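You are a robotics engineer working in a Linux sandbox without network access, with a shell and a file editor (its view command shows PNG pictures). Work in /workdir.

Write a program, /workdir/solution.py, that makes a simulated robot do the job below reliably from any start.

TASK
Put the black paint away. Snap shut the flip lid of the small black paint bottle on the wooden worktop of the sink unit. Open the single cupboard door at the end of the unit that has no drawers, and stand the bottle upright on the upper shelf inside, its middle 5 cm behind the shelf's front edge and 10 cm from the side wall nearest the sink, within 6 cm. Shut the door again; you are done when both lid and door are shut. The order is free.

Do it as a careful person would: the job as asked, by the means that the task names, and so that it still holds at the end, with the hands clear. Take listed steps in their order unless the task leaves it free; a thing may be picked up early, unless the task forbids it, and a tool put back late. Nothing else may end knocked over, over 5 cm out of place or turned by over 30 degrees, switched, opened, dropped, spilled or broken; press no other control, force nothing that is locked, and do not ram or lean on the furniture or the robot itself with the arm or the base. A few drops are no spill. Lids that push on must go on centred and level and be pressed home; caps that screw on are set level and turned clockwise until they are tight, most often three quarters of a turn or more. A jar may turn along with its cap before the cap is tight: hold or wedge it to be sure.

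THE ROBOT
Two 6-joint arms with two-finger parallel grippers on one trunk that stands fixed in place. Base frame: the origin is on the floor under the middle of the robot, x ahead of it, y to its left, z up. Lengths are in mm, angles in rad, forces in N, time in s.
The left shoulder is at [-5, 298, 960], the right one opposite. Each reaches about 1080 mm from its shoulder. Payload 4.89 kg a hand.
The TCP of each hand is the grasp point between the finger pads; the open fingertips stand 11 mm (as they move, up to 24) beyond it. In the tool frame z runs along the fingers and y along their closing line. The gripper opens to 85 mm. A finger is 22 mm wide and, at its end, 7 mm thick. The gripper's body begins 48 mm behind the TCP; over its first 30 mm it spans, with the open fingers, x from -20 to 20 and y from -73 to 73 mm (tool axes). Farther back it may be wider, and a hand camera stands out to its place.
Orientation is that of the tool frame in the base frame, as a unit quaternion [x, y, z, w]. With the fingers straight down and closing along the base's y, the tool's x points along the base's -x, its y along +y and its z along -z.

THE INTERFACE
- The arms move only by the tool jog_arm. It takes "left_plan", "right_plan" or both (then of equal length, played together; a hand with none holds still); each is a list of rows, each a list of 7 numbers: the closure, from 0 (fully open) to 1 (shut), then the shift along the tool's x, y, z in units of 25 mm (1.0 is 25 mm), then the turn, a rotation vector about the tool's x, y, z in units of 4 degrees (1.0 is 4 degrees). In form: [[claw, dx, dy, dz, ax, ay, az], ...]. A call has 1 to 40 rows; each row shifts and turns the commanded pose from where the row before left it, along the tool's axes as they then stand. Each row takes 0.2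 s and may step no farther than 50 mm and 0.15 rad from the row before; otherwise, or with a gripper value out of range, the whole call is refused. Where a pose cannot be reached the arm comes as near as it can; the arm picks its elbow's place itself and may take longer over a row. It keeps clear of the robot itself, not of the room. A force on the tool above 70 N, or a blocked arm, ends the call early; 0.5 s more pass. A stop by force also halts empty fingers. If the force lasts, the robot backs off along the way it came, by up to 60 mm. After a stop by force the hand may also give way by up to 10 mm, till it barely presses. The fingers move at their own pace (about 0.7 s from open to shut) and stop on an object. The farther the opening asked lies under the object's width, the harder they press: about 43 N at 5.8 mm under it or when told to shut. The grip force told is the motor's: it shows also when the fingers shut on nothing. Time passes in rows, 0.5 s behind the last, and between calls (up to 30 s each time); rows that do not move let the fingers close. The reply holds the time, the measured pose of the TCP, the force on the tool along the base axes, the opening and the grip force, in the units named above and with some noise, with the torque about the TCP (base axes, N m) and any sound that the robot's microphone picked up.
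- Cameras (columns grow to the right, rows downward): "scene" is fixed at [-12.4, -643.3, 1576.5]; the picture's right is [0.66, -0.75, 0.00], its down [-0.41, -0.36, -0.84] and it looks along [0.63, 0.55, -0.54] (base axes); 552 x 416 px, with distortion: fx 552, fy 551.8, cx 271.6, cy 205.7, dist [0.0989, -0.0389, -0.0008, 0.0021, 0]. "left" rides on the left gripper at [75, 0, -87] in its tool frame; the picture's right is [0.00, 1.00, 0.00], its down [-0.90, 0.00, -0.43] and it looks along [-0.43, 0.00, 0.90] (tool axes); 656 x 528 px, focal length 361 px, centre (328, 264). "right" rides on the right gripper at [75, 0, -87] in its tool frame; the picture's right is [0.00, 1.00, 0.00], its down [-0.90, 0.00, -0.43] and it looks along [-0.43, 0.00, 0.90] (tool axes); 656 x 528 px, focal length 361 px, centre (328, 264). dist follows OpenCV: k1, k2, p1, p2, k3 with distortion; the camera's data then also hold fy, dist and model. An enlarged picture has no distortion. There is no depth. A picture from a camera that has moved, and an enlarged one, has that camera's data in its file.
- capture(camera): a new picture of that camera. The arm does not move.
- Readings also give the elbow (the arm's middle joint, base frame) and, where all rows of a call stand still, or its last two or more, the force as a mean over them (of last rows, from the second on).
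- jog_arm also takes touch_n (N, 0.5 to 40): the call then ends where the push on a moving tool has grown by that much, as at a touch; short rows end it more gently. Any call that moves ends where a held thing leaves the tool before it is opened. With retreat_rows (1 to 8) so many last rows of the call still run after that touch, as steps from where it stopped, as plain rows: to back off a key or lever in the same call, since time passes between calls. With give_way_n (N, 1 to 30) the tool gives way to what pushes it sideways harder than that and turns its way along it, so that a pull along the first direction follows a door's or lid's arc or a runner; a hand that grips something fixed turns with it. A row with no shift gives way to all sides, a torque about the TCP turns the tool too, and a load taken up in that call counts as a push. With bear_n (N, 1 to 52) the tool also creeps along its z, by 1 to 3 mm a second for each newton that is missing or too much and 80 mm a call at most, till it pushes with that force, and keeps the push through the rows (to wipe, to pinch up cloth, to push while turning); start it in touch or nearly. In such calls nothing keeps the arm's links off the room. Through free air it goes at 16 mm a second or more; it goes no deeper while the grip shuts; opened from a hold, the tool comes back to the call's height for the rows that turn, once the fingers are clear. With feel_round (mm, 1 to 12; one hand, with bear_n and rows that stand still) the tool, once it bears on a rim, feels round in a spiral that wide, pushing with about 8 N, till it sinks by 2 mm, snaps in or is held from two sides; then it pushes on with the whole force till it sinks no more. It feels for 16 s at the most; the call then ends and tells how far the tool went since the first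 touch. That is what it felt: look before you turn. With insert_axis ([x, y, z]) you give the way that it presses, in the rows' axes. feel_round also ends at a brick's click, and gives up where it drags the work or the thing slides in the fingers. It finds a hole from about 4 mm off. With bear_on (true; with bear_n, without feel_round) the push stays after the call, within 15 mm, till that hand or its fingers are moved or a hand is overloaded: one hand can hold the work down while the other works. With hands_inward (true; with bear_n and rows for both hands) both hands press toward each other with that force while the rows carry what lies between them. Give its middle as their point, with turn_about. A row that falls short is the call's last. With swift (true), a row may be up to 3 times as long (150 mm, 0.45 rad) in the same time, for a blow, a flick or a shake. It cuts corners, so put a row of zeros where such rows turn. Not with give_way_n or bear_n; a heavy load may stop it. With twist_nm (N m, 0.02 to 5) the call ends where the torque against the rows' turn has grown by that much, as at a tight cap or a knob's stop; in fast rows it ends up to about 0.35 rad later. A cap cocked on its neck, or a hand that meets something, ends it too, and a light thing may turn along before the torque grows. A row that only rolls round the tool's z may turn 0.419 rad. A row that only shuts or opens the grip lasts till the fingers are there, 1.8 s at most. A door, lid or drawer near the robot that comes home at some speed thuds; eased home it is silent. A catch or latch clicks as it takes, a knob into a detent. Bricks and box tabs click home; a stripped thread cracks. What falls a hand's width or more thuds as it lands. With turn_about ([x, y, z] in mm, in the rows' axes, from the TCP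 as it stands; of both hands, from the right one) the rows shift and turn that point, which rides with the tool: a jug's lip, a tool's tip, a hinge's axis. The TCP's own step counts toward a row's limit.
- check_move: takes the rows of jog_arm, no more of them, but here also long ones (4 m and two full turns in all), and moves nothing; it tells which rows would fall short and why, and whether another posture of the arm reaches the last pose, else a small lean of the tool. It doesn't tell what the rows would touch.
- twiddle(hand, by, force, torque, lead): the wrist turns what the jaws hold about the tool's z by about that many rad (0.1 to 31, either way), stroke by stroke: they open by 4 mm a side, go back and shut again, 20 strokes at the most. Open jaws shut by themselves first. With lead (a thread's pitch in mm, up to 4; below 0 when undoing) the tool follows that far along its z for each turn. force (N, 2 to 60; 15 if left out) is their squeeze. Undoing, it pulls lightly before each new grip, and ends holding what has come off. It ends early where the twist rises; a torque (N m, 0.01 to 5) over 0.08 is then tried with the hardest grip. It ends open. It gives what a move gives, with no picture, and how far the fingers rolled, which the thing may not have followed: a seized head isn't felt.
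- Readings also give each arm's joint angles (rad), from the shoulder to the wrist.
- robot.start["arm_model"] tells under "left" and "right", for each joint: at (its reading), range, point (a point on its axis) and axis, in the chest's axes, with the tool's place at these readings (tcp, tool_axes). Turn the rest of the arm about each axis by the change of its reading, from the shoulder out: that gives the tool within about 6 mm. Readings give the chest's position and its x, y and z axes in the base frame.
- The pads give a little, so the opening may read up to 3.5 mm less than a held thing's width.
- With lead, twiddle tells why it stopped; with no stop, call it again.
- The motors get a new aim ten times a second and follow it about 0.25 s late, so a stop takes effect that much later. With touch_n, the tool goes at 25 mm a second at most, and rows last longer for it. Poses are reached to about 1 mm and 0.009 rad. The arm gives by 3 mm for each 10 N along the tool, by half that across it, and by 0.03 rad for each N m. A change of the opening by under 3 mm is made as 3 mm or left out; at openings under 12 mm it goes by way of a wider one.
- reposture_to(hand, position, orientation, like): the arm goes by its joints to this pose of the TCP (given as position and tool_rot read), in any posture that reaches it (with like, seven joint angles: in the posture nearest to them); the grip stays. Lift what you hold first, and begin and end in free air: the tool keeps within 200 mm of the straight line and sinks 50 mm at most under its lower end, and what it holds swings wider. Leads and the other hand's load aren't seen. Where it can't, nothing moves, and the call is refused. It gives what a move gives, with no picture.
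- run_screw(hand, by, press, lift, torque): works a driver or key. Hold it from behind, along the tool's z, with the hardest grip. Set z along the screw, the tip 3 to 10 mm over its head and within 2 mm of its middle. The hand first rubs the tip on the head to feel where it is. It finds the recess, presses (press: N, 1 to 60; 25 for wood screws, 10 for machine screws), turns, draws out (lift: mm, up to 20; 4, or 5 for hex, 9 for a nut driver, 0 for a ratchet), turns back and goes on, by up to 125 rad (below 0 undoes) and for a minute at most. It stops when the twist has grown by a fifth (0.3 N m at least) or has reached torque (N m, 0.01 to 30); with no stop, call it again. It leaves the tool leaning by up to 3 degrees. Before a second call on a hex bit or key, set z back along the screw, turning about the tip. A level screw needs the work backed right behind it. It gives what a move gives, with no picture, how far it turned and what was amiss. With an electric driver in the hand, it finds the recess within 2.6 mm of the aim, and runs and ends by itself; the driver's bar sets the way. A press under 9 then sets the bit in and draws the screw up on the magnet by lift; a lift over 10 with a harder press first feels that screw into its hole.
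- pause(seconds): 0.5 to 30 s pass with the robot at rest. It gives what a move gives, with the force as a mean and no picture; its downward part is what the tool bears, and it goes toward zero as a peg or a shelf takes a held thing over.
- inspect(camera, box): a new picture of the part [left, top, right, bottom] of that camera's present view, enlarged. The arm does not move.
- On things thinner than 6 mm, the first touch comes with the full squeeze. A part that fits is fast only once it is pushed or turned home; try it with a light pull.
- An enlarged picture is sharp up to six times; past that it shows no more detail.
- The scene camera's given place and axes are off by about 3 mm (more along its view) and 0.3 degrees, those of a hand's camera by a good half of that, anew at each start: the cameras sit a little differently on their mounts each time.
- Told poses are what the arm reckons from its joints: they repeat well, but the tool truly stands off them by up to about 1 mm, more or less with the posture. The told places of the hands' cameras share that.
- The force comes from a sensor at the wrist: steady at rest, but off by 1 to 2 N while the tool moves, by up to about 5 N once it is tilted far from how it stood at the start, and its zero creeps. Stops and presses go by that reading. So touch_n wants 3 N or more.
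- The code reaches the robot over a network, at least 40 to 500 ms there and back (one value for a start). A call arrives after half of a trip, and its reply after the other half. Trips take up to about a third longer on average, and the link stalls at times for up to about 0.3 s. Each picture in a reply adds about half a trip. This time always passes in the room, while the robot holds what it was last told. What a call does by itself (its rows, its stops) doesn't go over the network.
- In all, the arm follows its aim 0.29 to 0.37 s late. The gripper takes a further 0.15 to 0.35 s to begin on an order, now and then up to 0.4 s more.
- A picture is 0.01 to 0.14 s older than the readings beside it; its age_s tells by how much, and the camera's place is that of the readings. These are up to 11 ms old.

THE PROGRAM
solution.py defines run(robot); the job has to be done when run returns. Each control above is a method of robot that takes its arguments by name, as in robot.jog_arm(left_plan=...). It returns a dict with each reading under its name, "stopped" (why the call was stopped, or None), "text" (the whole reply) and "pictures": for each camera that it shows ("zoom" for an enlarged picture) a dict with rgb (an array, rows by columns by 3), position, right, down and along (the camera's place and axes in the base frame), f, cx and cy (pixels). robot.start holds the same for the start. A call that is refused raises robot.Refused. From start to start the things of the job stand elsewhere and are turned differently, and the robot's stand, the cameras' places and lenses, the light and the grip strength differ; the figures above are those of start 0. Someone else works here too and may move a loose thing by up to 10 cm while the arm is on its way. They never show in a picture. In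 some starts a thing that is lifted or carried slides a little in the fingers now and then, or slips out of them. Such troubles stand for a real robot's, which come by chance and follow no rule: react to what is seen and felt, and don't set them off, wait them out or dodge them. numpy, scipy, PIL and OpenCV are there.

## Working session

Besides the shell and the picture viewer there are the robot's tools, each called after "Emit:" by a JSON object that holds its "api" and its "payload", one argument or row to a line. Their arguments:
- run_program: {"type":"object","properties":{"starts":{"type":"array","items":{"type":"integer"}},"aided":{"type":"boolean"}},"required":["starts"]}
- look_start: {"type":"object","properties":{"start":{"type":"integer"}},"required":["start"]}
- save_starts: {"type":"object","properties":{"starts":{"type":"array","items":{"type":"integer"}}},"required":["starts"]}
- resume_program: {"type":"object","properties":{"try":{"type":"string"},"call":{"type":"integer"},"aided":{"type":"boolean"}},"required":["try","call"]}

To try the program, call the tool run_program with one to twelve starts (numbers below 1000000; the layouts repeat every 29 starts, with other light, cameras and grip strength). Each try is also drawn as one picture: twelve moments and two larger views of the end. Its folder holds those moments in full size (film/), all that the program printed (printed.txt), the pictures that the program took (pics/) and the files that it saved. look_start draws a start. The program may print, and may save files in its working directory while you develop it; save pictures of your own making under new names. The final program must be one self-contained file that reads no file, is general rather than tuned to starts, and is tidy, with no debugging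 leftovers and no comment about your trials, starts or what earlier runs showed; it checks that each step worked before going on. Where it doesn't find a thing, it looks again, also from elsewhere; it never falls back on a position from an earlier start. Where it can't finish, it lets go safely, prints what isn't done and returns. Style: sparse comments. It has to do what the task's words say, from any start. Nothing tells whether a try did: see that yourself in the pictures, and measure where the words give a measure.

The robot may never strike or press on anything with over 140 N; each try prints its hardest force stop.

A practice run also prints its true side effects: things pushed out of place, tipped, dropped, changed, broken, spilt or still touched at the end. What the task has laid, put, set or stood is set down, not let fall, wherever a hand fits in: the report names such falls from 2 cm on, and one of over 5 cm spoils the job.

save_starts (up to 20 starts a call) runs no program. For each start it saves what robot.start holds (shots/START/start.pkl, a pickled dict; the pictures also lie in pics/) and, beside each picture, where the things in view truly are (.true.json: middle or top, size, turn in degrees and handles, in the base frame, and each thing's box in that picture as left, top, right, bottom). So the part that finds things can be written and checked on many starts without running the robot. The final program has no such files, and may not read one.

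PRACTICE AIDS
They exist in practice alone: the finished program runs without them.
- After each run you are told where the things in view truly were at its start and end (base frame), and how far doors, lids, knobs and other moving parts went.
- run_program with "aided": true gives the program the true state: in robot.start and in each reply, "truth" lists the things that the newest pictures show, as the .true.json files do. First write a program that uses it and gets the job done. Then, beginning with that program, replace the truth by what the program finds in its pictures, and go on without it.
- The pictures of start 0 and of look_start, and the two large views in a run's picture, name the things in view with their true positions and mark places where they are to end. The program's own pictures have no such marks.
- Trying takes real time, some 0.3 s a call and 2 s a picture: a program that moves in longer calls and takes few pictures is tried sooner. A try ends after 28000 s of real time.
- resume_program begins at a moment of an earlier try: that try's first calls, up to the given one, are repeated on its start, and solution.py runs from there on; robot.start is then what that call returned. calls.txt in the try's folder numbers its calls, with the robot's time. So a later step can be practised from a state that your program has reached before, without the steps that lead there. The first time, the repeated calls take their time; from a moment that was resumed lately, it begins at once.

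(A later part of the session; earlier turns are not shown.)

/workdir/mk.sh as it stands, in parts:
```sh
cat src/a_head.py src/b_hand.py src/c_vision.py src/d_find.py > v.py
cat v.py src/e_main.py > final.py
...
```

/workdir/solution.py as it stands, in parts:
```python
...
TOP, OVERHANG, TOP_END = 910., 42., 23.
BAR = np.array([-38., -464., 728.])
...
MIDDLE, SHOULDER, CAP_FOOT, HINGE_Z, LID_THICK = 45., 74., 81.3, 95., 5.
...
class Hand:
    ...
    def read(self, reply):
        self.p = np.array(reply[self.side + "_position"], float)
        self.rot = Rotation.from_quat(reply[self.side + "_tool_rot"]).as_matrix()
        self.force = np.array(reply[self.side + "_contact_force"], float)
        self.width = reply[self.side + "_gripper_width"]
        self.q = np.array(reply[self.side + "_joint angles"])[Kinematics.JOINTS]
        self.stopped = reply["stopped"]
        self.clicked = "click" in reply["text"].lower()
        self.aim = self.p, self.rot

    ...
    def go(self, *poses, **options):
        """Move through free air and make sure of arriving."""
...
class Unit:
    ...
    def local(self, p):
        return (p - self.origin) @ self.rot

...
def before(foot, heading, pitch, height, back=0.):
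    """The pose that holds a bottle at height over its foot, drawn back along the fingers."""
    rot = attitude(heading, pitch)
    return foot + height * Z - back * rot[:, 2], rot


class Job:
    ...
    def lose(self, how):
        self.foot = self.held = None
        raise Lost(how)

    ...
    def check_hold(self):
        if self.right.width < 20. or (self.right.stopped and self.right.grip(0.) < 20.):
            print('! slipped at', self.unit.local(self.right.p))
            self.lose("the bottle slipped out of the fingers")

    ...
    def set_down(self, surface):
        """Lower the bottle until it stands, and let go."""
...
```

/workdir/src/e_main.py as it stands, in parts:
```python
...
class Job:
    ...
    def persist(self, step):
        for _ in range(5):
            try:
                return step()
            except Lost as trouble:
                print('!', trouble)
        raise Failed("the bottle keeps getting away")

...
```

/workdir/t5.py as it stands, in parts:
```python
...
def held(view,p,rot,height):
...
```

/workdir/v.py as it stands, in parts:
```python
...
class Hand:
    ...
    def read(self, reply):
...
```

```bash
cd /workdir && cp -r src src_bak_017 && python - <<'EOF'
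import re
parts=[open(f'src/{n}.py').read() for n in ('a_head','b_hand','c_vision','d_find','e_main')]
s='\n\n'.join(p.strip('\n')+'\n' for p in parts)
s=re.sub(r"\n *print\('[^\n]*","",s)
s=re.sub(r"\n{4,}","\n\n\n",s)
s=s.replace('''            try:
                return step()
            except Lost as trouble:
''','''            with contextlib.suppress(Lost):
                return step()
''')
open('prog.py','w').write(s)
EOF
python -m pyflakes prog.py; awk 'length>120' prog.py; cat -n prog.py | sed -n 1,75p; cat -n prog.py | sed -n '455,900p'
```

```text
     1	"""Snap the black paint's lid shut, stand the bottle in the end cupboard and shut the door."""
     2	import contextlib
     3	import itertools
     4	
     5	import cv2
     6	import numpy as np
     7	from scipy.spatial.transform import Rotation
     8	
     9	X, Y, Z = np.eye(3)
    10	
    11	# The unit, in its own frame: origin on the floor under the door's hinge, x inward, y to the left.
    12	TOP, OVERHANG, TOP_END = 910., 42., 23.
    13	BAR = np.array([-38., -464., 728.])
    14	BAR_WIDTH, DOOR_THICK, DOOR_TOP, DOOR_WIDTH = 12., 18., 867., 499.
    15	SHELF_Z, SHELF_FRONT, SIDE_WALL = 520., 32., -483.
    16	
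    17	# The bottle, with heights over its foot.
    18	BODY_R, CAP_R, HINGE_R, LID_R = 17., 13., 13.5, 12.7
    19	MIDDLE, SHOULDER, CAP_FOOT, HINGE_Z, LID_THICK = 45., 74., 81.3, 95., 5.
    20	LABEL = 20., 52.
    21	LID_ANGLES = 0., 10., 110.
    22	
    23	TIP, FINGER, ROBOT_FRONT = 24., 7., 235.
    24	SHALLOW = 11.  # a lying bottle is gripped this far short of its axis, to keep the tips off the worktop
    25	LOOKOUTS = -560., -420., -760.
    26	LEFT_REST = np.array([540., 380., 1250.])
    27	RIGHT_TURN = np.array([430., -230., 1200.])
    28	WRIST_OFFSET = 9.  # degrees between the right arm's plane and the way to its tool
    29	ROLL_RANGE = 8., 352.  # of the right hand in the overhead posture
    30	AHEAD_POSTURE = [0.1, 0., 0., 1.8, 0., -1.6, 0.]
    31	OVERHEAD_POSTURE = [0.1, -0.2, 0., 1.4, 1.2, 1.6, 0.]
    32	
    33	
    34	class Failed(Exception):
    35	    pass
    36	
    37	
    38	class Lost(Failed):
    39	    """The bottle has to be looked for again."""
    40	
    41	
    42	def wrap(deg):
    43	    return (deg + 180.) % 360. - 180.
    44	
    45	
    46	def level(deg):
    47	    return np.array([np.cos(np.radians(deg)), np.sin(np.radians(deg)), 0.])
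    48	
    49	
    50	def bearing(v):
    51	    return float(np.degrees(np.arctan2(v[1], v[0])))
    52	
    53	
    54	def spin(deg, axis=Z):
    55	    return Rotation.from_rotvec(np.radians(deg) * np.asarray(axis)).as_matrix()
    56	
    57	
    58	def attitude(heading, pitch, roll=0.):
    59	    """Fingers along heading, pitch degrees under level; at roll 0 the camera is on top."""
    60	    flat = np.column_stack([Z, -Y, X])
    61	    return spin(heading) @ spin(pitch, Y) @ flat @ spin(roll)
    62	
    63	
    64	HANDLE = BAR, attitude(0., 50., 180.)
    65	OVER_HANDLE = BAR + [-70., 60., 250.], attitude(0., 75., 180.)
    66	TOP_EDGE = np.array([DOOR_THICK / 2., -300., DOOR_TOP - 8.]), attitude(90., 90., 180.)
    67	
    68	
    69	class Kinematics:
    70	    JOINTS = [0, 1, 3, 4, 5, 6]
    71	
    72	    def __init__(self, model, chest):
    73	        self.at, self.range, self.points, self.axes = (
    74	            np.array(model[key], float)[self.JOINTS] for key in ("at", "range", "point", "axis"))
    75	        self.points += chest
   455	    best, score = climb(fit, (height + 12., 0., 0., 0.), (24., 24., 9., 3.), (2., 3., 3., 1.5), 3)
   456	    return best[:2] if score > 0.5 else (height, 0.)
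   457	
   458	
   459	def read_door(view, unit):
   460	    """The door's angle from its lit top edge; 0 while that is under the worktop."""
   461	    angles = np.arange(6., 95., 0.2)
   462	    turn = np.radians(unit.yaw - angles)[:, None, None]
   463	    inward, outward = np.cos(turn) * X + np.sin(turn) * Y, np.sin(turn) * X - np.cos(turn) * Y
   464	    line = unit.origin + DOOR_TOP * Z + np.linspace(240., 490., 26)[:, None] * outward
   465	    outer, first, second, inner = (view.brightness(line + depth * inward)
   466	                                   for depth in (-3., 3., DOOR_THICK - 3., DOOR_THICK + 3.))
   467	    scores = np.nan_to_num(np.minimum(first - outer, second - inner)).mean(1)
   468	    return float(angles[scores > 0.7 * scores.max()].mean()) if scores.max() > 0.08 else 0.
   469	
   470	
   471	def before(foot, heading, pitch, height, back=0.):
   472	    """The pose that holds a bottle at height over its foot, drawn back along the fingers."""
   473	    rot = attitude(heading, pitch)
   474	    return foot + height * Z - back * rot[:, 2], rot
   475	
   476	
   477	class Job:
   478	    def __init__(self, robot):
   479	        self.left, self.right = Hand(robot, "left"), Hand(robot, "right")
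   480	        self.unit = None
   481	        self.foot = None  # where the bottle was last seen standing
   482	        self.held = None  # how high over its foot the right hand holds it
   483	        self.sights = []
   484	        self.lookouts = itertools.cycle(LOOKOUTS)
   485	        self.door = self.ajar = 0.
   486	        self.by_top_edge = False
   487	        self.undone = {"shutting the lid", "shelving the bottle"}
   488	
   489	    # Finding things
   490	
   491	    def survey(self):
   492	        for spot in (LEFT_REST, LEFT_REST + [20., -200., 40.], LEFT_REST + [60., 180., 0.]):
   493	            self.left.go((spot, attitude(0., 80., 180.)))
   494	            corner = find_corner(self.left.look())
   495	            if corner is not None:
   496	                break
   497	        else:
   498	            raise Failed("the end of the sink unit is not in sight")
   499	        self.rest_left()
   500	        self.unit = Unit(corner)
   501	        self.unit = Unit(refine_front(self.overlook(LOOKOUTS[0]), corner))
   502	
   503	    def change_posture(self, overhead):
   504	        """The right wrist reaches down in one posture and ahead in the other."""
   505	        hand = self.right
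   506	        if overhead == (hand.q[4] > 0.):
   507	            return
   508	        if hand.p[2] < RIGHT_TURN[2]:
   509	            hand.go((np.r_[hand.p[:2], max(hand.p[2], TOP + 130.)], hand.rot), (RIGHT_TURN, hand.rot))
   510	        if overhead:
   511	            hand.reposture(RIGHT_TURN + 60. * Z, attitude(0., 90., 180.), OVERHEAD_POSTURE)
   512	        else:
   513	            hand.reposture(RIGHT_TURN, attitude(0., 30.), AHEAD_POSTURE)
   514	
   515	    def overlook(self, y):
   516	        self.right.opening(85.)
   517	        self.change_posture(overhead=False)
   518	        self.right.go((self.unit.at(-260., y, 1130.), attitude(self.unit.yaw, 30.)))
   519	        return self.right.look()
   520	
   521	    def find_bottle(self):
   522	        """Each look is from another side than the one before."""
   523	        for y in itertools.islice(self.lookouts, len(LOOKOUTS)):
   524	            view, area = self.overlook(y), (self.unit.at(150., y, TOP), (190., 330.))
   525	            self.foot = find_standing(view, *area)
   526	            if self.foot is not None:
   527	                return
   528	            lying = find_lying(view, *area)
   529	            if lying is not None:
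   530	                return self.stand_up(lying[0])
   531	        raise Failed("the bottle is not in sight")
   532	
   533	    def rest_left(self):
   534	        self.left.go((LEFT_REST, attitude(0., 80., 180.)))
   535	
   536	    def rest_right(self):
   537	        self.change_posture(overhead=False)
   538	        self.right.go((self.unit.at(-230., -750., 1080.), attitude(self.unit.yaw, 25.)))
   539	
   540	    # Handling the bottle
   541	
   542	    def lose(self, how):
   543	        self.foot = self.held = None
   544	        raise Lost(how)
   545	
   546	    def close_in(self, heading, pitch, height):
   547	        """Bring the open right hand round the bottle, provided that it stays where it was seen."""
   548	        hand = self.right
   549	        hand.opening(85.)
   550	        far = before(self.foot, heading, pitch + 15., height + 15., 120.)
   551	        self.sights = []
   552	        for near in (False, True):
   553	            hand.go(before(self.foot, heading, pitch, height + 5., 65.) if near else far)
   554	            view = hand.look()
   555	            foot = find_standing(view, self.foot, (40., 40.))
   556	            if foot is None or np.linalg.norm(foot - self.foot) > 20.:
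   557	                hand.go(far)
   558	                self.lose("the bottle is no longer where it was")
   559	            self.foot = foot
   560	            self.sights.append((view, foot))
   561	        hand.go(before(self.foot, heading, pitch, height), step=25.)
   562	
   563	    def clasp(self, width):
   564	        if not 30. < self.right.grip(width) < 37.:
   565	            self.back_off()
   566	            self.lose("the fingers missed the bottle")
   567	
   568	    def back_off(self):
   569	        self.right.let_go(60., 110.)
   570	
   571	    def check_hold(self):
   572	        if self.right.width < 20. or (self.right.stopped and self.right.grip(0.) < 20.):
   573	            self.lose("the bottle slipped out of the fingers")
   574	
   575	    def carry(self, *poses, step=35.):
   576	        try:
   577	            self.right.go(*poses, step=step)
   578	        except Failed:
   579	            self.check_hold()
   580	            raise
   581	        self.check_hold()
   582	
   583	    def pick_up(self, heading, pitch, height):
   584	        self.close_in(heading, pitch, height)
   585	        self.clasp(0.)
   586	        self.held = height
   587	        self.carry(before(self.foot, heading, pitch, height + 40.), step=15.)
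   588	
   589	    def set_down(self, surface):
   590	        """Lower the bottle until it stands, and let go."""
   591	        hand = self.right
   592	        p, rot = hand.aim
   593	        for _ in range(3):
   594	            last = hand.p[2]
   595	            touched = not hand.follow([(np.r_[p[:2], surface + self.held - 15.], rot)], step=3., touch_n=5.)
   596	            self.check_hold()
   597	            if hand.p[2] < surface + self.held + 5. or hand.p[2] > last - 2.:
   598	                break
   599	        if not touched:
   600	            raise Failed("nothing bears the bottle")
   601	        self.foot, self.held = np.r_[hand.p[:2], surface], None
   602	        self.back_off()
   603	
   604	    def front_spot(self, near):
   605	        return self.unit.at(45. - OVERHANG, np.clip(self.unit.local(near)[1], -600., -480.), TOP)
   606	
   607	    def bring_near(self, deepest):
   608	        """Move the bottle to the worktop's front strip unless it is there."""
   609	        if self.foot is None:
   610	            self.find_bottle()
   611	        x, y, _ = self.unit.local(self.foot)
   612	        if x + OVERHANG > deepest or not -670. < y < -430.:
   613	            heading = bearing(self.foot - self.right.base)
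   614	            self.pick_up(heading, 22., 50.)
   615	            self.carry(before(self.front_spot(self.foot), heading, 22., 90.))
   616	            self.set_down(TOP)
   617	
   618	    def stand_up(self, middle):
   619	        """Take the fallen bottle from above, its cap toward the camera, and tip it up on the front strip."""
   620	        hand = self.right
   621	        plane = bearing(middle - hand.base) - WRIST_OFFSET
   622	
   623	        def above(lean, roll, back):
   624	            rot = attitude(plane, 90. - lean, roll)
   625	            return middle - (SHALLOW + back) * rot[:, 2], rot
   626	
   627	        def rolling(start, end):
   628	            return [above(30., roll, 170.) for roll in np.linspace(start, end, 3)]
   629	
   630	        self.change_posture(overhead=True)
   631	        hand.go(above(25., 180., 180.))
   632	        lying = find_lying(hand.look(), middle - BODY_R * Z, (72., 72.))
   633	        if lying is None:
   634	            self.lose("the fallen bottle is not where it seemed to be")
   635	        middle, roll = lying[0], np.clip((plane - lying[1]) % 360., *ROLL_RANGE)
   636	        for lean in (0., 12., 22.):
   637	            if hand.reaches(*above(lean, roll, 55.)):
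   638	                break
   639	        else:
   640	            raise Failed("the fallen bottle is out of reach")
   641	        hand.opening(54.)
   642	        hand.go(*rolling(180., roll), above(lean, roll, 45.))
   643	        hand.follow([above(lean, roll, 0.)], step=5., touch_n=6.)
   644	        self.clasp(0.)
   645	        self.held = MIDDLE
   646	        spot, end = self.front_spot(middle), ROLL_RANGE[int(roll > 180.)]
   647	        upright = attitude(plane, -lean * np.cos(np.radians(roll)), end)
   648	        self.carry(above(lean, roll, 45.), *rolling(roll, end), (spot + 110. * Z - SHALLOW * upright[:, 2], upright))
   649	        self.set_down(TOP)
   650	        self.foot, middle = spot, spot + 40. * Z
   651	        hand.go(*rolling(end, 180.))
   652	        self.change_posture(overhead=False)
   653	
   654	    # The lid
   655	
   656	    def face_hinge(self, want, low, high):
   657	        """Turn the bottle where it stands, stroke by stroke, and hold it; gives the hinge's bearing."""
   658	        hand = self.right
   659	        self.close_in(high - 20., 15., 52.)
   660	        hinge, angle = read_hinge(self.sights, np.arange(0., 360., 3.), LID_ANGLES)
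   661	        for _ in range(7):
   662	            turn = wrap(want - hinge)
   663	            stroke = np.clip(turn, low - high, high - low) if abs(turn) > 12. else 0.
   664	            start = high - max(stroke, 0.)
   665	            hand.go(before(self.foot, start, 15., 52.))
   666	            self.clasp(29.)
   667	            if stroke:
   668	                hand.follow([before(self.foot, start + stroke, 15., 52.)], turn=0.1)
   669	            sight = hand.look(), np.r_[hand.p[:2], TOP]
   670	            hinge, angle = read_hinge([sight], hinge + stroke + span(30., 2.), [angle])
   671	            if abs(wrap(want - hinge)) <= 14. and stroke >= 0.:
   672	                self.foot = sight[1]
   673	                return hinge
   674	            hand.grip(65.)
   675	        raise Failed("the bottle does not turn")
   676	
   677	    def fold_lid(self, hinge):
   678	        """With shut fingers, sweep the lid round its hinge and press it home; True if it clicked."""
   679	        hand = self.left
   680	        front = -level(hinge)
   681	        pivot = self.foot + HINGE_Z * Z - HINGE_R * front
   682	        for pitch in range(70, 39, -5):
   683	            rot = attitude(bearing(front), pitch, -90.)
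   684	            if hand.reaches(pivot + 30. * front + 20. * Z - TIP * rot[:, 2], rot):
   685	                break
   686	        else:
   687	            raise Failed("the left hand does not reach the lid")
   688	
   689	        def behind(deg, radius, gap):
   690	            along, normal = (spin(-deg, np.cross(Z, front)) @ v for v in (front, Z))
   691	            lift = LID_THICK + gap + FINGER * abs(normal @ rot[:, 1])
   692	            return pivot + radius * along + lift * normal - TIP * rot[:, 2], rot
   693	
   694	        over = pivot + 23. * front + 12. * Z - TIP * rot[:, 2] + FINGER * np.sign(rot[2, 1]) * rot[:, 1]
   695	        ready = behind(115., 19., 25.)[0]
   696	        away = ready - 100. * front + 80. * Z
   697	        hand.opening(0.)
   698	        hand.go((away, rot), (ready + 15. * Z, rot))
   699	        sweep = [behind(deg, 25. - 0.06 * deg, 2.) for deg in range(110, 19, -10)]
   700	        hand.follow([behind(115., 19., 6.), *sweep, (over, rot)], step=6.)
   701	        clicked = hand.clicked
   702	        hand.follow([(over - 30. * Z, rot)], step=2., touch_n=40.)
   703	        clicked |= hand.clicked
   704	        hand.follow([(hand.p + 40. * Z, rot), (away, rot)])
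   705	        return clicked or hand.clicked
   706	
   707	    def shut_lid(self):
   708	        self.bring_near(85.)
   709	        ahead = bearing(self.foot - self.right.base)
   710	        hinge = self.face_hinge(bearing(self.left.base - self.foot) - 5., ahead - 48., ahead + 28.)
   711	        for _ in range(3):
   712	            clicked = self.fold_lid(hinge)
   713	            _, angle = read_hinge([(self.right.look(), self.foot)], [hinge], np.arange(0., 121., 2.))
   714	            if angle <= (6. if clicked else 2.):
   715	                self.undone.discard("shutting the lid")
   716	                return self.back_off()
   717	        raise Failed("the lid does not snap shut")
   718	
   719	    # The door
   720	
   721	    def take(self, grasp, thickness, squeeze):
   722	        hand = self.left
   723	        p, rot = self.unit.swung(self.door, *grasp)
   724	        hand.go((p - 70. * rot[:, 2], rot), (p - 30. * rot[:, 2], rot))
   725	        hand.follow([(p, rot)], touch_n=10.)
   726	        return abs(hand.grip(squeeze) - thickness) < 3.5
   727	
   728	    def swing(self, grasp, goal):
   729	        """Lead the door to goal degrees, giving way to its arc, and slowly near the catch."""
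   730	        angles = np.r_[np.arange(0., 4., 0.5), np.arange(4., 40., 2.), np.arange(40., 95., 3.)]
   731	        low, high = sorted((self.door, goal))
   732	        between = angles[(angles > low + 0.3) & (angles < high - 0.3)][::1 if goal > self.door else -1]
   733	        self.left.follow([self.unit.swung(deg, *grasp) for deg in (*between, goal)], give_way_n=10.)
   734	        self.door = wrap(bearing(grasp[0]) - bearing(self.unit.local(self.left.p)))
   735	
   736	    def look_down_on_door(self):
   737	        self.left.opening(85.)
   738	        self.left.go(self.unit.swung(self.ajar, TOP_EDGE[0] + 90. * Z, TOP_EDGE[1]))
   739	        self.door = read_door(self.left.look(), self.unit)
   740	
   741	    def leave_top_edge(self):
   742	        self.by_top_edge = False
   743	        self.left.let_go(85., 90.)
   744	        self.look_down_on_door()
   745	
   746	    def down_to_handle(self):
   747	        self.left.opening(55.)
   748	        self.left.go(self.unit.swung(max(self.door, self.ajar), *OVER_HANDLE))
   749	
   750	    def up_from_handle(self):
   751	        self.left.let_go(55., 70.)
   752	        self.left.go(self.unit.swung(max(self.door, self.ajar), *OVER_HANDLE))
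   753	        self.look_down_on_door()
   754	
   755	    def open_door(self):
   756	        """Pull it ajar by the handle; from there on the hand has room only at its top edge."""
   757	        room = self.unit.origin[0] - ROBOT_FRONT
   758	        wide = min(80., np.degrees(np.arcsin(min(1., room / DOOR_WIDTH))))
   759	        self.ajar = min(36., wide / 2.)
   760	        for _ in range(3):
   761	            self.down_to_handle()
   762	            if self.take(HANDLE, BAR_WIDTH, 0.):
   763	                self.undone.add("shutting the door")
   764	                self.swing(HANDLE, self.ajar)
   765	            self.up_from_handle()
   766	            if self.door > self.ajar - 6.:
   767	                break
   768	        else:
   769	            raise Failed("the door does not open")
   770	        for _ in range(3):
   771	            self.by_top_edge = self.take(TOP_EDGE, DOOR_THICK, 14.)
   772	            if self.by_top_edge:
   773	                self.swing(TOP_EDGE, wide)
   774	                if self.door > wide - 8. and self.left.width > DOOR_THICK - 2.:
   775	                    return
   776	            self.leave_top_edge()
   777	        raise Failed("the door does not open wide")
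   778	
   779	    def shut_door(self):
   780	        hand = self.left
   781	        self.swing(TOP_EDGE, self.ajar)
   782	        self.leave_top_edge()
   783	        for push in (10., 25., 40.):
   784	            self.down_to_handle()
   785	            if self.take(HANDLE, BAR_WIDTH, 0.):
   786	                self.swing(HANDLE, 0.)
   787	                clicked = hand.clicked
   788	                hand.follow([(hand.p + 25. * self.unit.rot[:, 0], hand.rot)], step=2., touch_n=push)
   789	                gap = BAR[0] - self.unit.local(hand.p)[0]
   790	                if gap < (12. if clicked or hand.clicked else 6.) and (clicked or hand.clicked or push > 20.):
   791	                    self.undone.discard("shutting the door")
   792	            self.up_from_handle()
   793	            if self.door:
   794	                self.undone.add("shutting the door")
   795	            elif "shutting the door" not in self.undone:
   796	                return self.rest_left()
   797	        raise Failed("the door does not shut")
   798	
   799	    # The shelf
   800	
   801	    def place_pose(self, goal, lean):
   802	        """Where to stand a bottle that leans in the fingers, within the arm's reach and room."""
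   803	        pitch = float(np.clip(3. - lean, -15., 15.)) if abs(lean) > 6. else 3.
   804	        nearer = max(0., 2.2 * (pitch - 10.5))
   805	        for dx, dy in ((0., 0.), (8., 5.), (12., 15.), (16., 26.), (22., 34.)):
   806	            spot = goal - self.unit.rot @ [max(dx, nearer), dy, 0.]
   807	            for heading in self.unit.yaw + np.array([12., 20.]):
   808	                if all(self.right.reaches(*before(spot, heading, pitch, up)) for up in (40., 100.)):
   809	                    return spot, heading, pitch
   810	        if pitch != 3.:
   811	            return self.place_pose(goal, 0.)
   812	        raise Failed("the place on the shelf is out of reach")
   813	
   814	    def shelve(self):
   815	        hand, unit = self.right, self.unit
   816	        goal = unit.at(SHELF_FRONT + 50., SIDE_WALL + 100., SHELF_Z)
   817	        self.bring_near(62.)
   818	        self.pick_up(unit.yaw + 10., 3., 42.)
   819	        _, y, z = unit.local(hand.p)
   820	        try:
   821	            self.carry((unit.at(-125., y, z), hand.aim[1]), before(goal, unit.yaw + 12., 3., 90., 205.))
   822	            lean = 0.
   823	            for clearance in (35., 20.):
   824	                self.held, more = read_hold(hand.look(), hand.p, hand.rot, self.held)
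   825	                lean = more + 3. - np.degrees(np.arcsin(-hand.rot[2, 2]))
   826	                spot, heading, pitch = self.place_pose(goal, lean)
   827	                self.carry(before(spot, heading, pitch, self.held + clearance), step=25.)
   828	            self.set_down(SHELF_Z)
   829	        except Lost:
   830	            if unit.local(hand.p)[0] < SHELF_FRONT:
   831	                self.withdraw()
   832	                raise
   833	            self.back_off()
   834	        self.check_shelf(goal)
   835	        self.withdraw()
   836	
   837	    def check_shelf(self, goal):
   838	        hand = self.right
   839	        for shift in ([0., 0., 0.], [-40., 25., 50.]):
   840	            hand.opening(85.)
   841	            hand.go((hand.p + self.unit.rot @ shift, hand.rot))
   842	            foot = find_standing(hand.look(), goal, (80., 80.))
   843	            if foot is not None and np.linalg.norm(foot - goal) < 55.:
   844	                return self.undone.discard("shelving the bottle")
   845	        raise Failed("the bottle does not stand in its place")
   846	
   847	    def withdraw(self):
   848	        """Take the right hand out of the cupboard and up past the worktop's edge."""
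   849	        hand, unit = self.right, self.unit
   850	        x, y, z = unit.local(hand.p)
   851	        if z < TOP:
   852	            hand.go((unit.at(min(x, -150.), min(y, -430.), z + 20.), hand.rot),
   853	                    (unit.at(-200., -600., TOP + 90.), hand.rot))
   854	
   855	    # The whole
   856	
   857	    def persist(self, step):
   858	        for _ in range(5):
   859	            with contextlib.suppress(Lost):
   860	                return step()
   861	        raise Failed("the bottle keeps getting away")
   862	
   863	    def work(self):
   864	        self.survey()
   865	        self.persist(self.shut_lid)
   866	        self.rest_right()
   867	        self.open_door()
   868	        self.persist(self.shelve)
   869	        self.rest_right()
   870	        self.shut_door()
   871	
   872	    def free_right(self):
   873	        """Put down on the worktop what the hand still holds, and draw it back."""
   874	        hand = self.right
   875	        if self.held is not None:
   876	            self.withdraw()
   877	            spot = self.front_spot(hand.p)
   878	            self.carry((np.r_[hand.p[:2], TOP + 130.], hand.rot), (spot + 130. * Z, hand.rot))
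   879	            hand.follow([(spot + 25. * Z, hand.rot)], step=4., touch_n=5.)
   880	        if hand.width < 50.:
   881	            self.back_off()
   882	        self.withdraw()
   883	        self.rest_right()
   884	
   885	    def wind_up(self, troubles):
   886	        if self.unit is None:
   887	            return
   888	        with contextlib.suppress(*troubles):
   889	            self.free_right()
   890	            if self.by_top_edge:
   891	                self.shut_door()
   892	        with contextlib.suppress(*troubles):
   893	            if self.left.width < 50.:
   894	                self.left.let_go(55., 70.)
   895	
   896	
   897	def run(robot):
   898	    job, troubles = Job(robot), (Failed, robot.Refused)
   899	    try:
   900	        job.work()
python3.13: No module named pyflakes
```

```bash
cd /workdir && python - <<'EOF'
s=open('prog.py').read()
def rep(a,b):
    global s
    assert s.count(a)==1,(s.count(a),a)
    s=s.replace(a,b)
rep('''            self.lose("the bottle slipped out of the fingers")

    def carry(self, *poses, step=35.):
        try:
            self.right.go(*poses, step=step)
        except Failed:
            self.check_hold()
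            raise
        self.check_hold()
''','''            self.lose("the bottle slipped out of the fingers")
        if self.right.width < 30.:
            self.held = (CAP_FOOT + HINGE_Z) / 2.

    def carry(self, *poses, step=35.):
        """After a stop, go on by feel if the bottle is still held."""
        for pose in poses:
            try:
                self.right.go(pose, step=step)
            except Failed:
                self.check_hold()
                self.right.go(pose, step=step, touch_n=10.)
            self.check_hold()
''')
rep('''        self.carry(before(self.foot, heading, pitch, height + 40.), step=15.)
''','''        self.carry(before(self.foot, heading, pitch, height + 40.), step=15.)
        if self.held > SHOULDER:
            self.set_down(TOP)
            self.lose("the bottle slid down to its cap")
''')
rep('''TIP, FINGER, ROBOT_FRONT = 24., 7., 235.
SHALLOW = 11.  # a lying bottle is gripped this far short of its axis, to keep the tips off the worktop
LOOKOUTS = -560., -420., -760.
LEFT_REST = np.array([540., 380., 1250.])
RIGHT_TURN = np.array([430., -230., 1200.])
''','''# The robot.
TIP, FINGER, ROBOT_FRONT = 24., 7., 235.
SHALLOW = 11.  # a lying bottle is gripped this far short of its axis, to keep the tips off the worktop
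LOOKOUTS = -560., -420., -760.  # along the unit
LEFT_REST = np.array([540., 380., 1250.])
RIGHT_TURN = np.array([430., -230., 1200.])
''')
rep('''HANDLE = BAR, attitude''','''# Poses of the left hand at the shut door, in the unit's frame.
HANDLE = BAR, attitude''')
b=s[s.index("def before(foot"):s.index("class Job:")]
s=s.replace(b,"")
rep("# Poses of the left hand",b+"# Poses of the left hand")
rep('''        self.force = np.array(reply[self.side + "_contact_force"], float)
''','')
open('prog.py','w').write(s)
EOF
grep -n "\.force" prog.py
cat > dev2.py <<'EOF'


import pickle, time, inspect as _insp
_print=print
def _log(*a):
    with open('log.txt','a') as f: _print(*a,file=f)
def print(*a):
    _log('   ',*a)
    if a and isinstance(a[0],str) and a[0].startswith(('Not done','Done','!')): _print(*a)
def _tap(name):
    fn=globals()[name]
    def f(*a):
        r=fn(*a); print(name,_insp.stack(0)[1].function,r,*([a[1]] if name=='find_standing' else [])); return r
    globals()[name]=f
for _n in ('find_standing','find_lying','read_hinge','read_hold','read_door','refine_front'): _tap(_n)
_lose=Job.lose
def _l(self,how):
    print('! lost:',how,self.unit.local(self.right.p)); _lose(self,how)
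Job.lose=_l
class _Spy:
    def __init__(s,robot):
        s._r=robot; s.start=robot.start; s.Refused=robot.Refused; s._n=0; s._log=[]; s._t=time.process_time()
    def __getattr__(s,name):
        def f(**k):
            cpu=time.process_time()-s._t
            r=getattr(s._r,name)(**k); s._n+=1; s._t=time.process_time()
            fn=[x.function for x in _insp.stack(0)[1:] if x.function not in('send','follow','go','run','<module>','look','<listcomp>','_run_code','_run_module_as_main')][:2]
            cpu=f' cpu{cpu:.1f}' if cpu>1 else ''
            if name in('capture','inspect'):
                p=list(r['pictures'].values())[0]
                s._log.append(dict(call=s._n,cam=k['camera'],fn=fn,pic={a:b for a,b in p.items() if a!='rgb'},last=getattr(s,'_last',None)))
                pickle.dump(s._log,open('log.pkl','wb'))
                _log(f'#{s._n} pic{len(s._log)} {k["camera"]}',*fn,cpu)
            elif 'left_position' in r:
                s._last={a:b for a,b in r.items() if a.startswith(('left','right'))}
                h=k.get('hand') or ('left' if 'left_plan' in k else 'right')
                ex=[l[:130] for l in r['text'].split('\n') if not l.startswith(('left_','right_','chest','clock')) and 'joints allow' not in l]
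                _log(f'#{s._n}',*fn,h[0],r['clock'],r[h+'_position'],'F',r[h+'_contact_force'],'w',r[h+'_gripper_width'],r[h+'_gripper_force'],*ex,cpu)
            return r
        return f
_run=run
def run(robot):
    np.set_printoptions(precision=1,suppress=True,linewidth=200)
    _run(_Spy(robot))
EOF
cat > rep2.py <<'EOF'
import sys,glob,re,numpy as np
for r in sorted(glob.glob(f'runs/{sys.argv[1]}_*'),key=lambda s:int(s.split('start')[1])):
    t=open(r+'/log.txt').read().replace('float64','')
    num=lambda l:np.array([float(x) for x in re.findall(r'-?\d+\.?\d*(?:e-?\d+)?',l)])
    L=t.split('\n'); g=lambda k:[num(l) for l in L if l.startswith('    '+k)]
    sh=g('find_standing check_shelf'); u=g('refine_front')[0]
    print(r[5:],'hinge',(u[:2]+[42,-23]).round(),'hold',[f'{h[0]:.0f}/{h[1]:.0f}' for h in g('read_hold')],'lid',[f'{l[1]:.0f}' for l in g('read_hinge shut_lid')],'strokes',len(g('read_hinge face'))-1,
      'clk',t.count('heard: click'),'shelf',[(s[:3]-s[3:])[:2].round(0).tolist() for s in sh if len(s)==6],'door',[round(float(x[0])) for x in g('read_door')],'reach',t.count('out of reach'),set(re.findall(r'heard: (?!click )[a-z, ]+',t)) or '',[l.strip() for l in L if l.startswith(('    !','    Not'))] or '')
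EOF
cat prog.py dev2.py > solution.py; python -c "import solution"; python -c "print([n for n in range(87,140) if n%29<20])"
```

```text
[87, 88, 89, 90, 91, 92, 93, 94, 95, 96, 97, 98, 99, 100, 101, 102, 103, 104, 105, 106, 116, 117, 118, 119, 120, 121, 122, 123, 124, 125, 126, 127, 128, 129, 130, 131, 132, 133, 134, 135]
```

Emit:
{"api": "run_program", "payload": {
  "starts": [87,88,89,90,91,92,93,94,95,96,97,98]
}}

```text
start 87: the program ran to its end; ended at 206 s after 90 calls; force stops 0; side effects: none; picture: runs/018_start87/film.png
truly, at the start (base frame, mm): black paint flip lid middle [698.0, -223.0, 1016.0], turned to 110.0 degrees (shut 0.0, open 165.0); wash-up unit cupboard door middle [727.0, 158.0, 510.0], turned to 0.0 degrees (shut 0.0, open 94.0); black paint bottle middle [720.0, -223.0, 956.0], turned 90.0 degrees; black paint bottle's cap middle [720.0, -223.0, 999.0], turned 90.0 degrees
truly, at the end (base frame, mm): wash-up unit cupboard door middle [727.0, 158.0, 510.0], turned to -0.0 degrees (shut 0.0, open 94.0)
truly, parts that move: black paint flip lid turns from 0 (shut) to 165 (open) degrees: 110 at the start, -0 to 110 on the way, -0 at the end; wash-up unit cupboard door turns from 0 (shut) to 94 (open) degrees: 0 at the start, 0 to 76.1 on the way, -0 at the end; left wash-up unit sink cupboard door turns from 0 (shut) to 94 (open) degrees: 0 at the start, 0 to 0 on the way, 0 at the end
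Done: lid shut, bottle on the shelf, door shut.

start 88: the program ran to its end; ended at 171 s after 85 calls; force stops 0; side effects: none; picture: runs/018_start88/film.png
truly, at the start (base frame, mm): black paint flip lid middle [698.0, -235.0, 1016.0], turned to 110.0 degrees (shut 0.0, open 165.0); wash-up unit cupboard door middle [727.0, 158.0, 510.0], turned to 0.0 degrees (shut 0.0, open 94.0); black paint bottle middle [720.0, -235.0, 956.0], turned 90.0 degrees; black paint bottle's cap middle [720.0, -235.0, 999.0], turned 90.0 degrees
truly, at the end (base frame, mm): wash-up unit cupboard door middle [727.0, 158.0, 510.0], turned to -0.0 degrees (shut 0.0, open 94.0)
truly, parts that move: black paint flip lid turns from 0 (shut) to 165 (open) degrees: 110 at the start, -0 to 110 on the way, -0 at the end; wash-up unit cupboard door turns from 0 (shut) to 94 (open) degrees: 0 at the start, 0 to 75.3 on the way, -0 at the end; left wash-up unit sink cupboard door turns from 0 (shut) to 94 (open) degrees: 0 at the start, 0 to 0 on the way, 0 at the end
Done: lid shut, bottle on the shelf, door shut.

start 89: the program ran to its end; ended at 179 s after 97 calls; force stops 0; side effects: none; picture: runs/018_start89/film.png
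truly, at the start (base frame, mm): black paint flip lid middle [782.0, -166.0, 1016.0], turned to 110.0 degrees (shut 0.0, open 165.0); wash-up unit cupboard door middle [777.0, 108.0, 510.0], turned to 0.0 degrees (shut 0.0, open 94.0); black paint bottle middle [798.0, -151.0, 956.0], turned 132.0 degrees; black paint bottle's cap middle [798.0, -151.0, 999.0], turned 132.0 degrees
truly, at the end (base frame, mm): wash-up unit cupboard door middle [777.0, 108.0, 510.0], turned to -0.0 degrees (shut 0.0, open 94.0)
truly, parts that move: black paint flip lid turns from 0 (shut) to 165 (open) degrees: 110 at the start, -0 to 110 on the way, -0 at the end; wash-up unit cupboard door turns from 0 (shut) to 94 (open) degrees: 0 at the start, 0 to 79.9 on the way, -0 at the end; left wash-up unit sink cupboard door turns from 0 (shut) to 94 (open) degrees: 0 at the start, 0 to 0 on the way, 0 at the end
Done: lid shut, bottle on the shelf, door shut.

start 90: the program ran to its end; ended at 164 s after 90 calls; force stops 0; side effects: none; picture: runs/018_start90/film.png
truly, at the start (base frame, mm): black paint flip lid middle [748.0, -165.0, 1016.0], turned to 110.0 degrees (shut 0.0, open 165.0); wash-up unit cupboard door middle [777.0, 208.0, 510.0], turned to 0.0 degrees (shut 0.0, open 94.0); black paint bottle middle [770.0, -165.0, 956.0], turned 90.0 degrees; black paint bottle's cap middle [770.0, -165.0, 999.0], turned 90.0 degrees
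truly, at the end (base frame, mm): wash-up unit cupboard door middle [777.0, 208.0, 510.0], turned to -0.0 degrees (shut 0.0, open 94.0)
truly, parts that move: black paint flip lid turns from 0 (shut) to 165 (open) degrees: 110 at the start, -0 to 110 on the way, -0 at the end; wash-up unit cupboard door turns from 0 (shut) to 94 (open) degrees: 0 at the start, 0 to 79.6 on the way, -0 at the end; left wash-up unit sink cupboard door turns from 0 (shut) to 94 (open) degrees: 0 at the start, 0 to 0 on the way, 0 at the end
Done: lid shut, bottle on the shelf, door shut.

start 91: the program ran to its end; ended at 198 s after 99 calls; force stops 0; side effects: none; picture: runs/018_start91/film.png
truly, at the start (base frame, mm): black paint flip lid middle [767.0, -105.0, 1016.0], turned to 110.0 degrees (shut 0.0, open 165.0); wash-up unit cupboard door middle [777.0, 158.0, 510.0], turned to 0.0 degrees (shut 0.0, open 94.0); black paint bottle middle [753.0, -89.0, 956.0], turned -138.0 degrees; black paint bottle's cap middle [753.0, -89.0, 999.0], turned -138.0 degrees
truly, at the end (base frame, mm): wash-up unit cupboard door middle [777.0, 158.0, 510.0], turned to -0.0 degrees (shut 0.0, open 94.0)
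truly, parts that move: black paint flip lid turns from 0 (shut) to 165 (open) degrees: 110 at the start, -0 to 110 on the way, -0 at the end; wash-up unit cupboard door turns from 0 (shut) to 94 (open) degrees: 0 at the start, 0 to 80 on the way, -0 at the end; left wash-up unit sink cupboard door turns from 0 (shut) to 94 (open) degrees: 0 at the start, 0 to 0 on the way, 0 at the end
Done: lid shut, bottle on the shelf, door shut.

start 92: the program ran to its end; ended at 168 s after 87 calls; force stops 0; side effects: none; picture: runs/018_start92/film.png
truly, at the start (base frame, mm): black paint flip lid middle [719.0, -72.0, 1016.0], turned to 110.0 degrees (shut 0.0, open 165.0); wash-up unit cupboard door middle [727.0, 158.0, 510.0], turned to 0.0 degrees (shut 0.0, open 94.0); black paint bottle middle [737.0, -61.0, 956.0], turned 121.0 degrees; black paint bottle's cap middle [737.0, -61.0, 999.0], turned 121.0 degrees
truly, at the end (base frame, mm): wash-up unit cupboard door middle [727.0, 158.0, 510.0], turned to 0.0 degrees (shut 0.0, open 94.0)
truly, parts that move: black paint flip lid turns from 0 (shut) to 165 (open) degrees: 110 at the start, -0 to 110 on the way, -0 at the end; wash-up unit cupboard door turns from 0 (shut) to 94 (open) degrees: 0 at the start, 0 to 76 on the way, 0 at the end; left wash-up unit sink cupboard door turns from 0 (shut) to 94 (open) degrees: 0 at the start, 0 to 0 on the way, 0 at the end
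Done: lid shut, bottle on the shelf, door shut.

start 93: the program ran to its end; ended at 194 s after 103 calls; force stops 0; side effects: none; picture: runs/018_start93/film.png
truly, at the start (base frame, mm): black paint flip lid middle [795.0, -107.0, 1016.0], turned to 110.0 degrees (shut 0.0, open 165.0); wash-up unit cupboard door middle [777.0, 158.0, 510.0], turned to 0.0 degrees (shut 0.0, open 94.0); black paint bottle middle [789.0, -86.0, 956.0], turned -164.0 degrees; black paint bottle's cap middle [789.0, -86.0, 999.0], turned -164.0 degrees
truly, at the end (base frame, mm): wash-up unit cupboard door middle [777.0, 158.0, 510.0], turned to 0.0 degrees (shut 0.0, open 94.0)
truly, parts that move: black paint flip lid turns from 0 (shut) to 165 (open) degrees: 110 at the start, -0 to 110 on the way, -0 at the end; wash-up unit cupboard door turns from 0 (shut) to 94 (open) degrees: 0 at the start, 0 to 79.6 on the way, 0 at the end; left wash-up unit sink cupboard door turns from 0 (shut) to 94 (open) degrees: 0 at the start, 0 to 0 on the way, 0 at the end
Done: lid shut, bottle on the shelf, door shut.

start 94: the program ran to its end; ended at 181 s after 87 calls; force stops 0; side effects: none; picture: runs/018_start94/film.png
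truly, at the start (base frame, mm): black paint flip lid middle [773.0, -150.0, 1016.0], turned to 110.0 degrees (shut 0.0, open 165.0); wash-up unit cupboard door middle [777.0, 158.0, 510.0], turned to 0.0 degrees (shut 0.0, open 94.0); black paint bottle middle [754.0, -161.0, 956.0], turned -61.0 degrees; black paint bottle's cap middle [754.0, -161.0, 999.0], turned -61.0 degrees
truly, at the end (base frame, mm): wash-up unit cupboard door middle [777.0, 158.0, 510.0], turned to -0.0 degrees (shut 0.0, open 94.0)
truly, parts that move: black paint flip lid turns from 0 (shut) to 165 (open) degrees: 110 at the start, -0 to 110 on the way, -0 at the end; wash-up unit cupboard door turns from 0 (shut) to 94 (open) degrees: 0 at the start, 0 to 79.5 on the way, -0 at the end; left wash-up unit sink cupboard door turns from 0 (shut) to 94 (open) degrees: 0 at the start, 0 to 0 on the way, 0 at the end
Done: lid shut, bottle on the shelf, door shut.

start 95: the program ran to its end; ended at 221 s after 110 calls; force stops 0; side effects: none; picture: runs/018_start95/film.png
truly, at the start (base frame, mm): black paint flip lid middle [753.0, -172.0, 1016.0], turned to 110.0 degrees (shut 0.0, open 165.0); wash-up unit cupboard door middle [727.0, 58.0, 510.0], turned to 0.0 degrees (shut 0.0, open 94.0); black paint bottle middle [741.0, -154.0, 956.0], turned -145.0 degrees; black paint bottle's cap middle [741.0, -154.0, 999.0], turned -145.0 degrees
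truly, at the end (base frame, mm): wash-up unit cupboard door middle [727.0, 58.0, 510.0], turned to 0.0 degrees (shut 0.0, open 94.0)
truly, parts that move: black paint flip lid turns from 0 (shut) to 165 (open) degrees: 110 at the start, -0 to 110 on the way, -0 at the end; wash-up unit cupboard door turns from 0 (shut) to 94 (open) degrees: 0 at the start, 0 to 76.2 on the way, 0 at the end; left wash-up unit sink cupboard door turns from 0 (shut) to 94 (open) degrees: 0 at the start, 0 to 0 on the way, 0 at the end
Done: lid shut, bottle on the shelf, door shut.

start 96: the program ran to its end; ended at 164 s after 92 calls; force stops 0; side effects: none; picture: runs/018_start96/film.png
truly, at the start (base frame, mm): black paint flip lid middle [782.0, -131.0, 1016.0], turned to 110.0 degrees (shut 0.0, open 165.0); wash-up unit cupboard door middle [777.0, 158.0, 510.0], turned to 0.0 degrees (shut 0.0, open 94.0); black paint bottle middle [800.0, -143.0, 956.0], turned 55.0 degrees; black paint bottle's cap middle [800.0, -143.0, 999.0], turned 55.0 degrees
truly, at the end (base frame, mm): wash-up unit cupboard door middle [777.0, 158.0, 510.0], turned to -0.0 degrees (shut 0.0, open 94.0)
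truly, parts that move: black paint flip lid turns from 0 (shut) to 165 (open) degrees: 110 at the start, -0 to 110 on the way, -0 at the end; wash-up unit cupboard door turns from 0 (shut) to 94 (open) degrees: 0 at the start, 0 to 79.8 on the way, -0 at the end; left wash-up unit sink cupboard door turns from 0 (shut) to 94 (open) degrees: 0 at the start, 0 to 0 on the way, 0 at the end
Done: lid shut, bottle on the shelf, door shut.

start 97: the program ran to its end; ended at 194 s after 89 calls; force stops 0; side effects: none; picture: runs/018_start97/film.png
truly, at the start (base frame, mm): black paint flip lid middle [757.0, -231.0, 1016.0], turned to 110.0 degrees (shut 0.0, open 165.0); wash-up unit cupboard door middle [777.0, 108.0, 510.0], turned to 0.0 degrees (shut 0.0, open 94.0); black paint bottle middle [760.0, -210.0, 956.0], turned 172.0 degrees; black paint bottle's cap middle [760.0, -210.0, 999.0], turned 172.0 degrees
truly, at the end (base frame, mm): wash-up unit cupboard door middle [777.0, 108.0, 510.0], turned to 0.0 degrees (shut 0.0, open 94.0)
truly, parts that move: black paint flip lid turns from 0 (shut) to 165 (open) degrees: 110 at the start, -0 to 110 on the way, -0 at the end; wash-up unit cupboard door turns from 0 (shut) to 94 (open) degrees: 0 at the start, 0 to 79.6 on the way, 0 at the end; left wash-up unit sink cupboard door turns from 0 (shut) to 94 (open) degrees: 0 at the start, 0 to 0 on the way, 0 at the end
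Done: lid shut, bottle on the shelf, door shut.

start 98: the program ran to its end; ended at 156 s after 88 calls; force stops 0; side effects: none; picture: runs/018_start98/film.png
truly, at the start (base frame, mm): black paint flip lid middle [866.0, -175.0, 1016.0], turned to 110.0 degrees (shut 0.0, open 165.0); wash-up unit cupboard door middle [877.0, 108.0, 510.0], turned to 0.0 degrees (shut 0.0, open 94.0); black paint bottle middle [886.0, -182.0, 956.0], turned 71.0 degrees; black paint bottle's cap middle [886.0, -182.0, 999.0], turned 71.0 degrees
truly, at the end (base frame, mm): wash-up unit cupboard door middle [877.0, 107.0, 510.0], turned to 0.0 degrees (shut 0.0, open 94.0)
truly, parts that move: black paint flip lid turns from 0 (shut) to 165 (open) degrees: 110 at the start, -0 to 110 on the way, -0 at the end; wash-up unit cupboard door turns from 0 (shut) to 94 (open) degrees: 0 at the start, 0 to 79.8 on the way, 0 at the end; left wash-up unit sink cupboard door turns from 0 (shut) to 94 (open) degrees: 0 at the start, 0 to 0 on the way, 0 at the end
Done: lid shut, bottle on the shelf, door shut.
```

```bash
cd /workdir && python rep2.py 018
```

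```text
018_start87 hinge [720. 407.] hold ['42/-1', '42/-1'] lid ['0'] strokes 2 clk 2 shelf [[2.0, -0.0]] door [36, 36, 0] reach 0  
018_start88 hinge [718. 406.] hold ['42/-1', '42/-1'] lid ['0'] strokes 2 clk 2 shelf [[-1.0, 1.0]] door [36, 36, 0] reach 0  
018_start89 hinge [767. 357.] hold ['43/-2', '43/0'] lid ['0'] strokes 2 clk 2 shelf [[-3.0, 0.0]] door [36, 36, 0] reach 0  
018_start90 hinge [769. 456.] hold ['43/0', '42/-1'] lid ['0'] strokes 2 clk 2 shelf [[-2.0, 0.0]] door [36, 36, 0] reach 0  
018_start91 hinge [770. 408.] hold ['42/2', '40/-2'] lid ['0'] strokes 4 clk 2 shelf [[0.0, 1.0]] door [36, 36, 0] reach 0  
018_start92 hinge [719. 408.] hold ['44/0', '45/0'] lid ['0'] strokes 2 clk 2 shelf [[-4.0, 0.0]] door [36, 36, 0] reach 0  
018_start93 hinge [767. 406.] hold ['44/2', '43/0'] lid ['2'] strokes 3 clk 2 shelf [[-4.0, -4.0]] door [36, 36, 0] reach 0  
018_start94 hinge [769. 407.] hold ['40/-1', '41/-1'] lid ['0'] strokes 2 clk 2 shelf [[3.0, -1.0]] door [36, 36, 0] reach 0  
018_start95 hinge [720. 308.] hold ['44/0', '43/0'] lid ['0'] strokes 4 clk 2 shelf [[-2.0, 0.0]] door [36, 36, 0] reach 0  
018_start96 hinge [766. 406.] hold ['44/-1', '44/-1'] lid ['2'] strokes 1 clk 2 shelf [[-6.0, -1.0]] door [36, 36, 0] reach 0  
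018_start97 hinge [768. 356.] hold ['52/-4', '51/-3'] lid ['0'] strokes 3 clk 2 shelf [[-10.0, -2.0]] door [36, 36, 0] reach 0  
018_start98 hinge [870. 355.] hold ['49/-4', '50/-4'] lid ['0'] strokes 2 clk 2 shelf [[1.0, 1.0]] door [36, 36, 0] reach 0  
```

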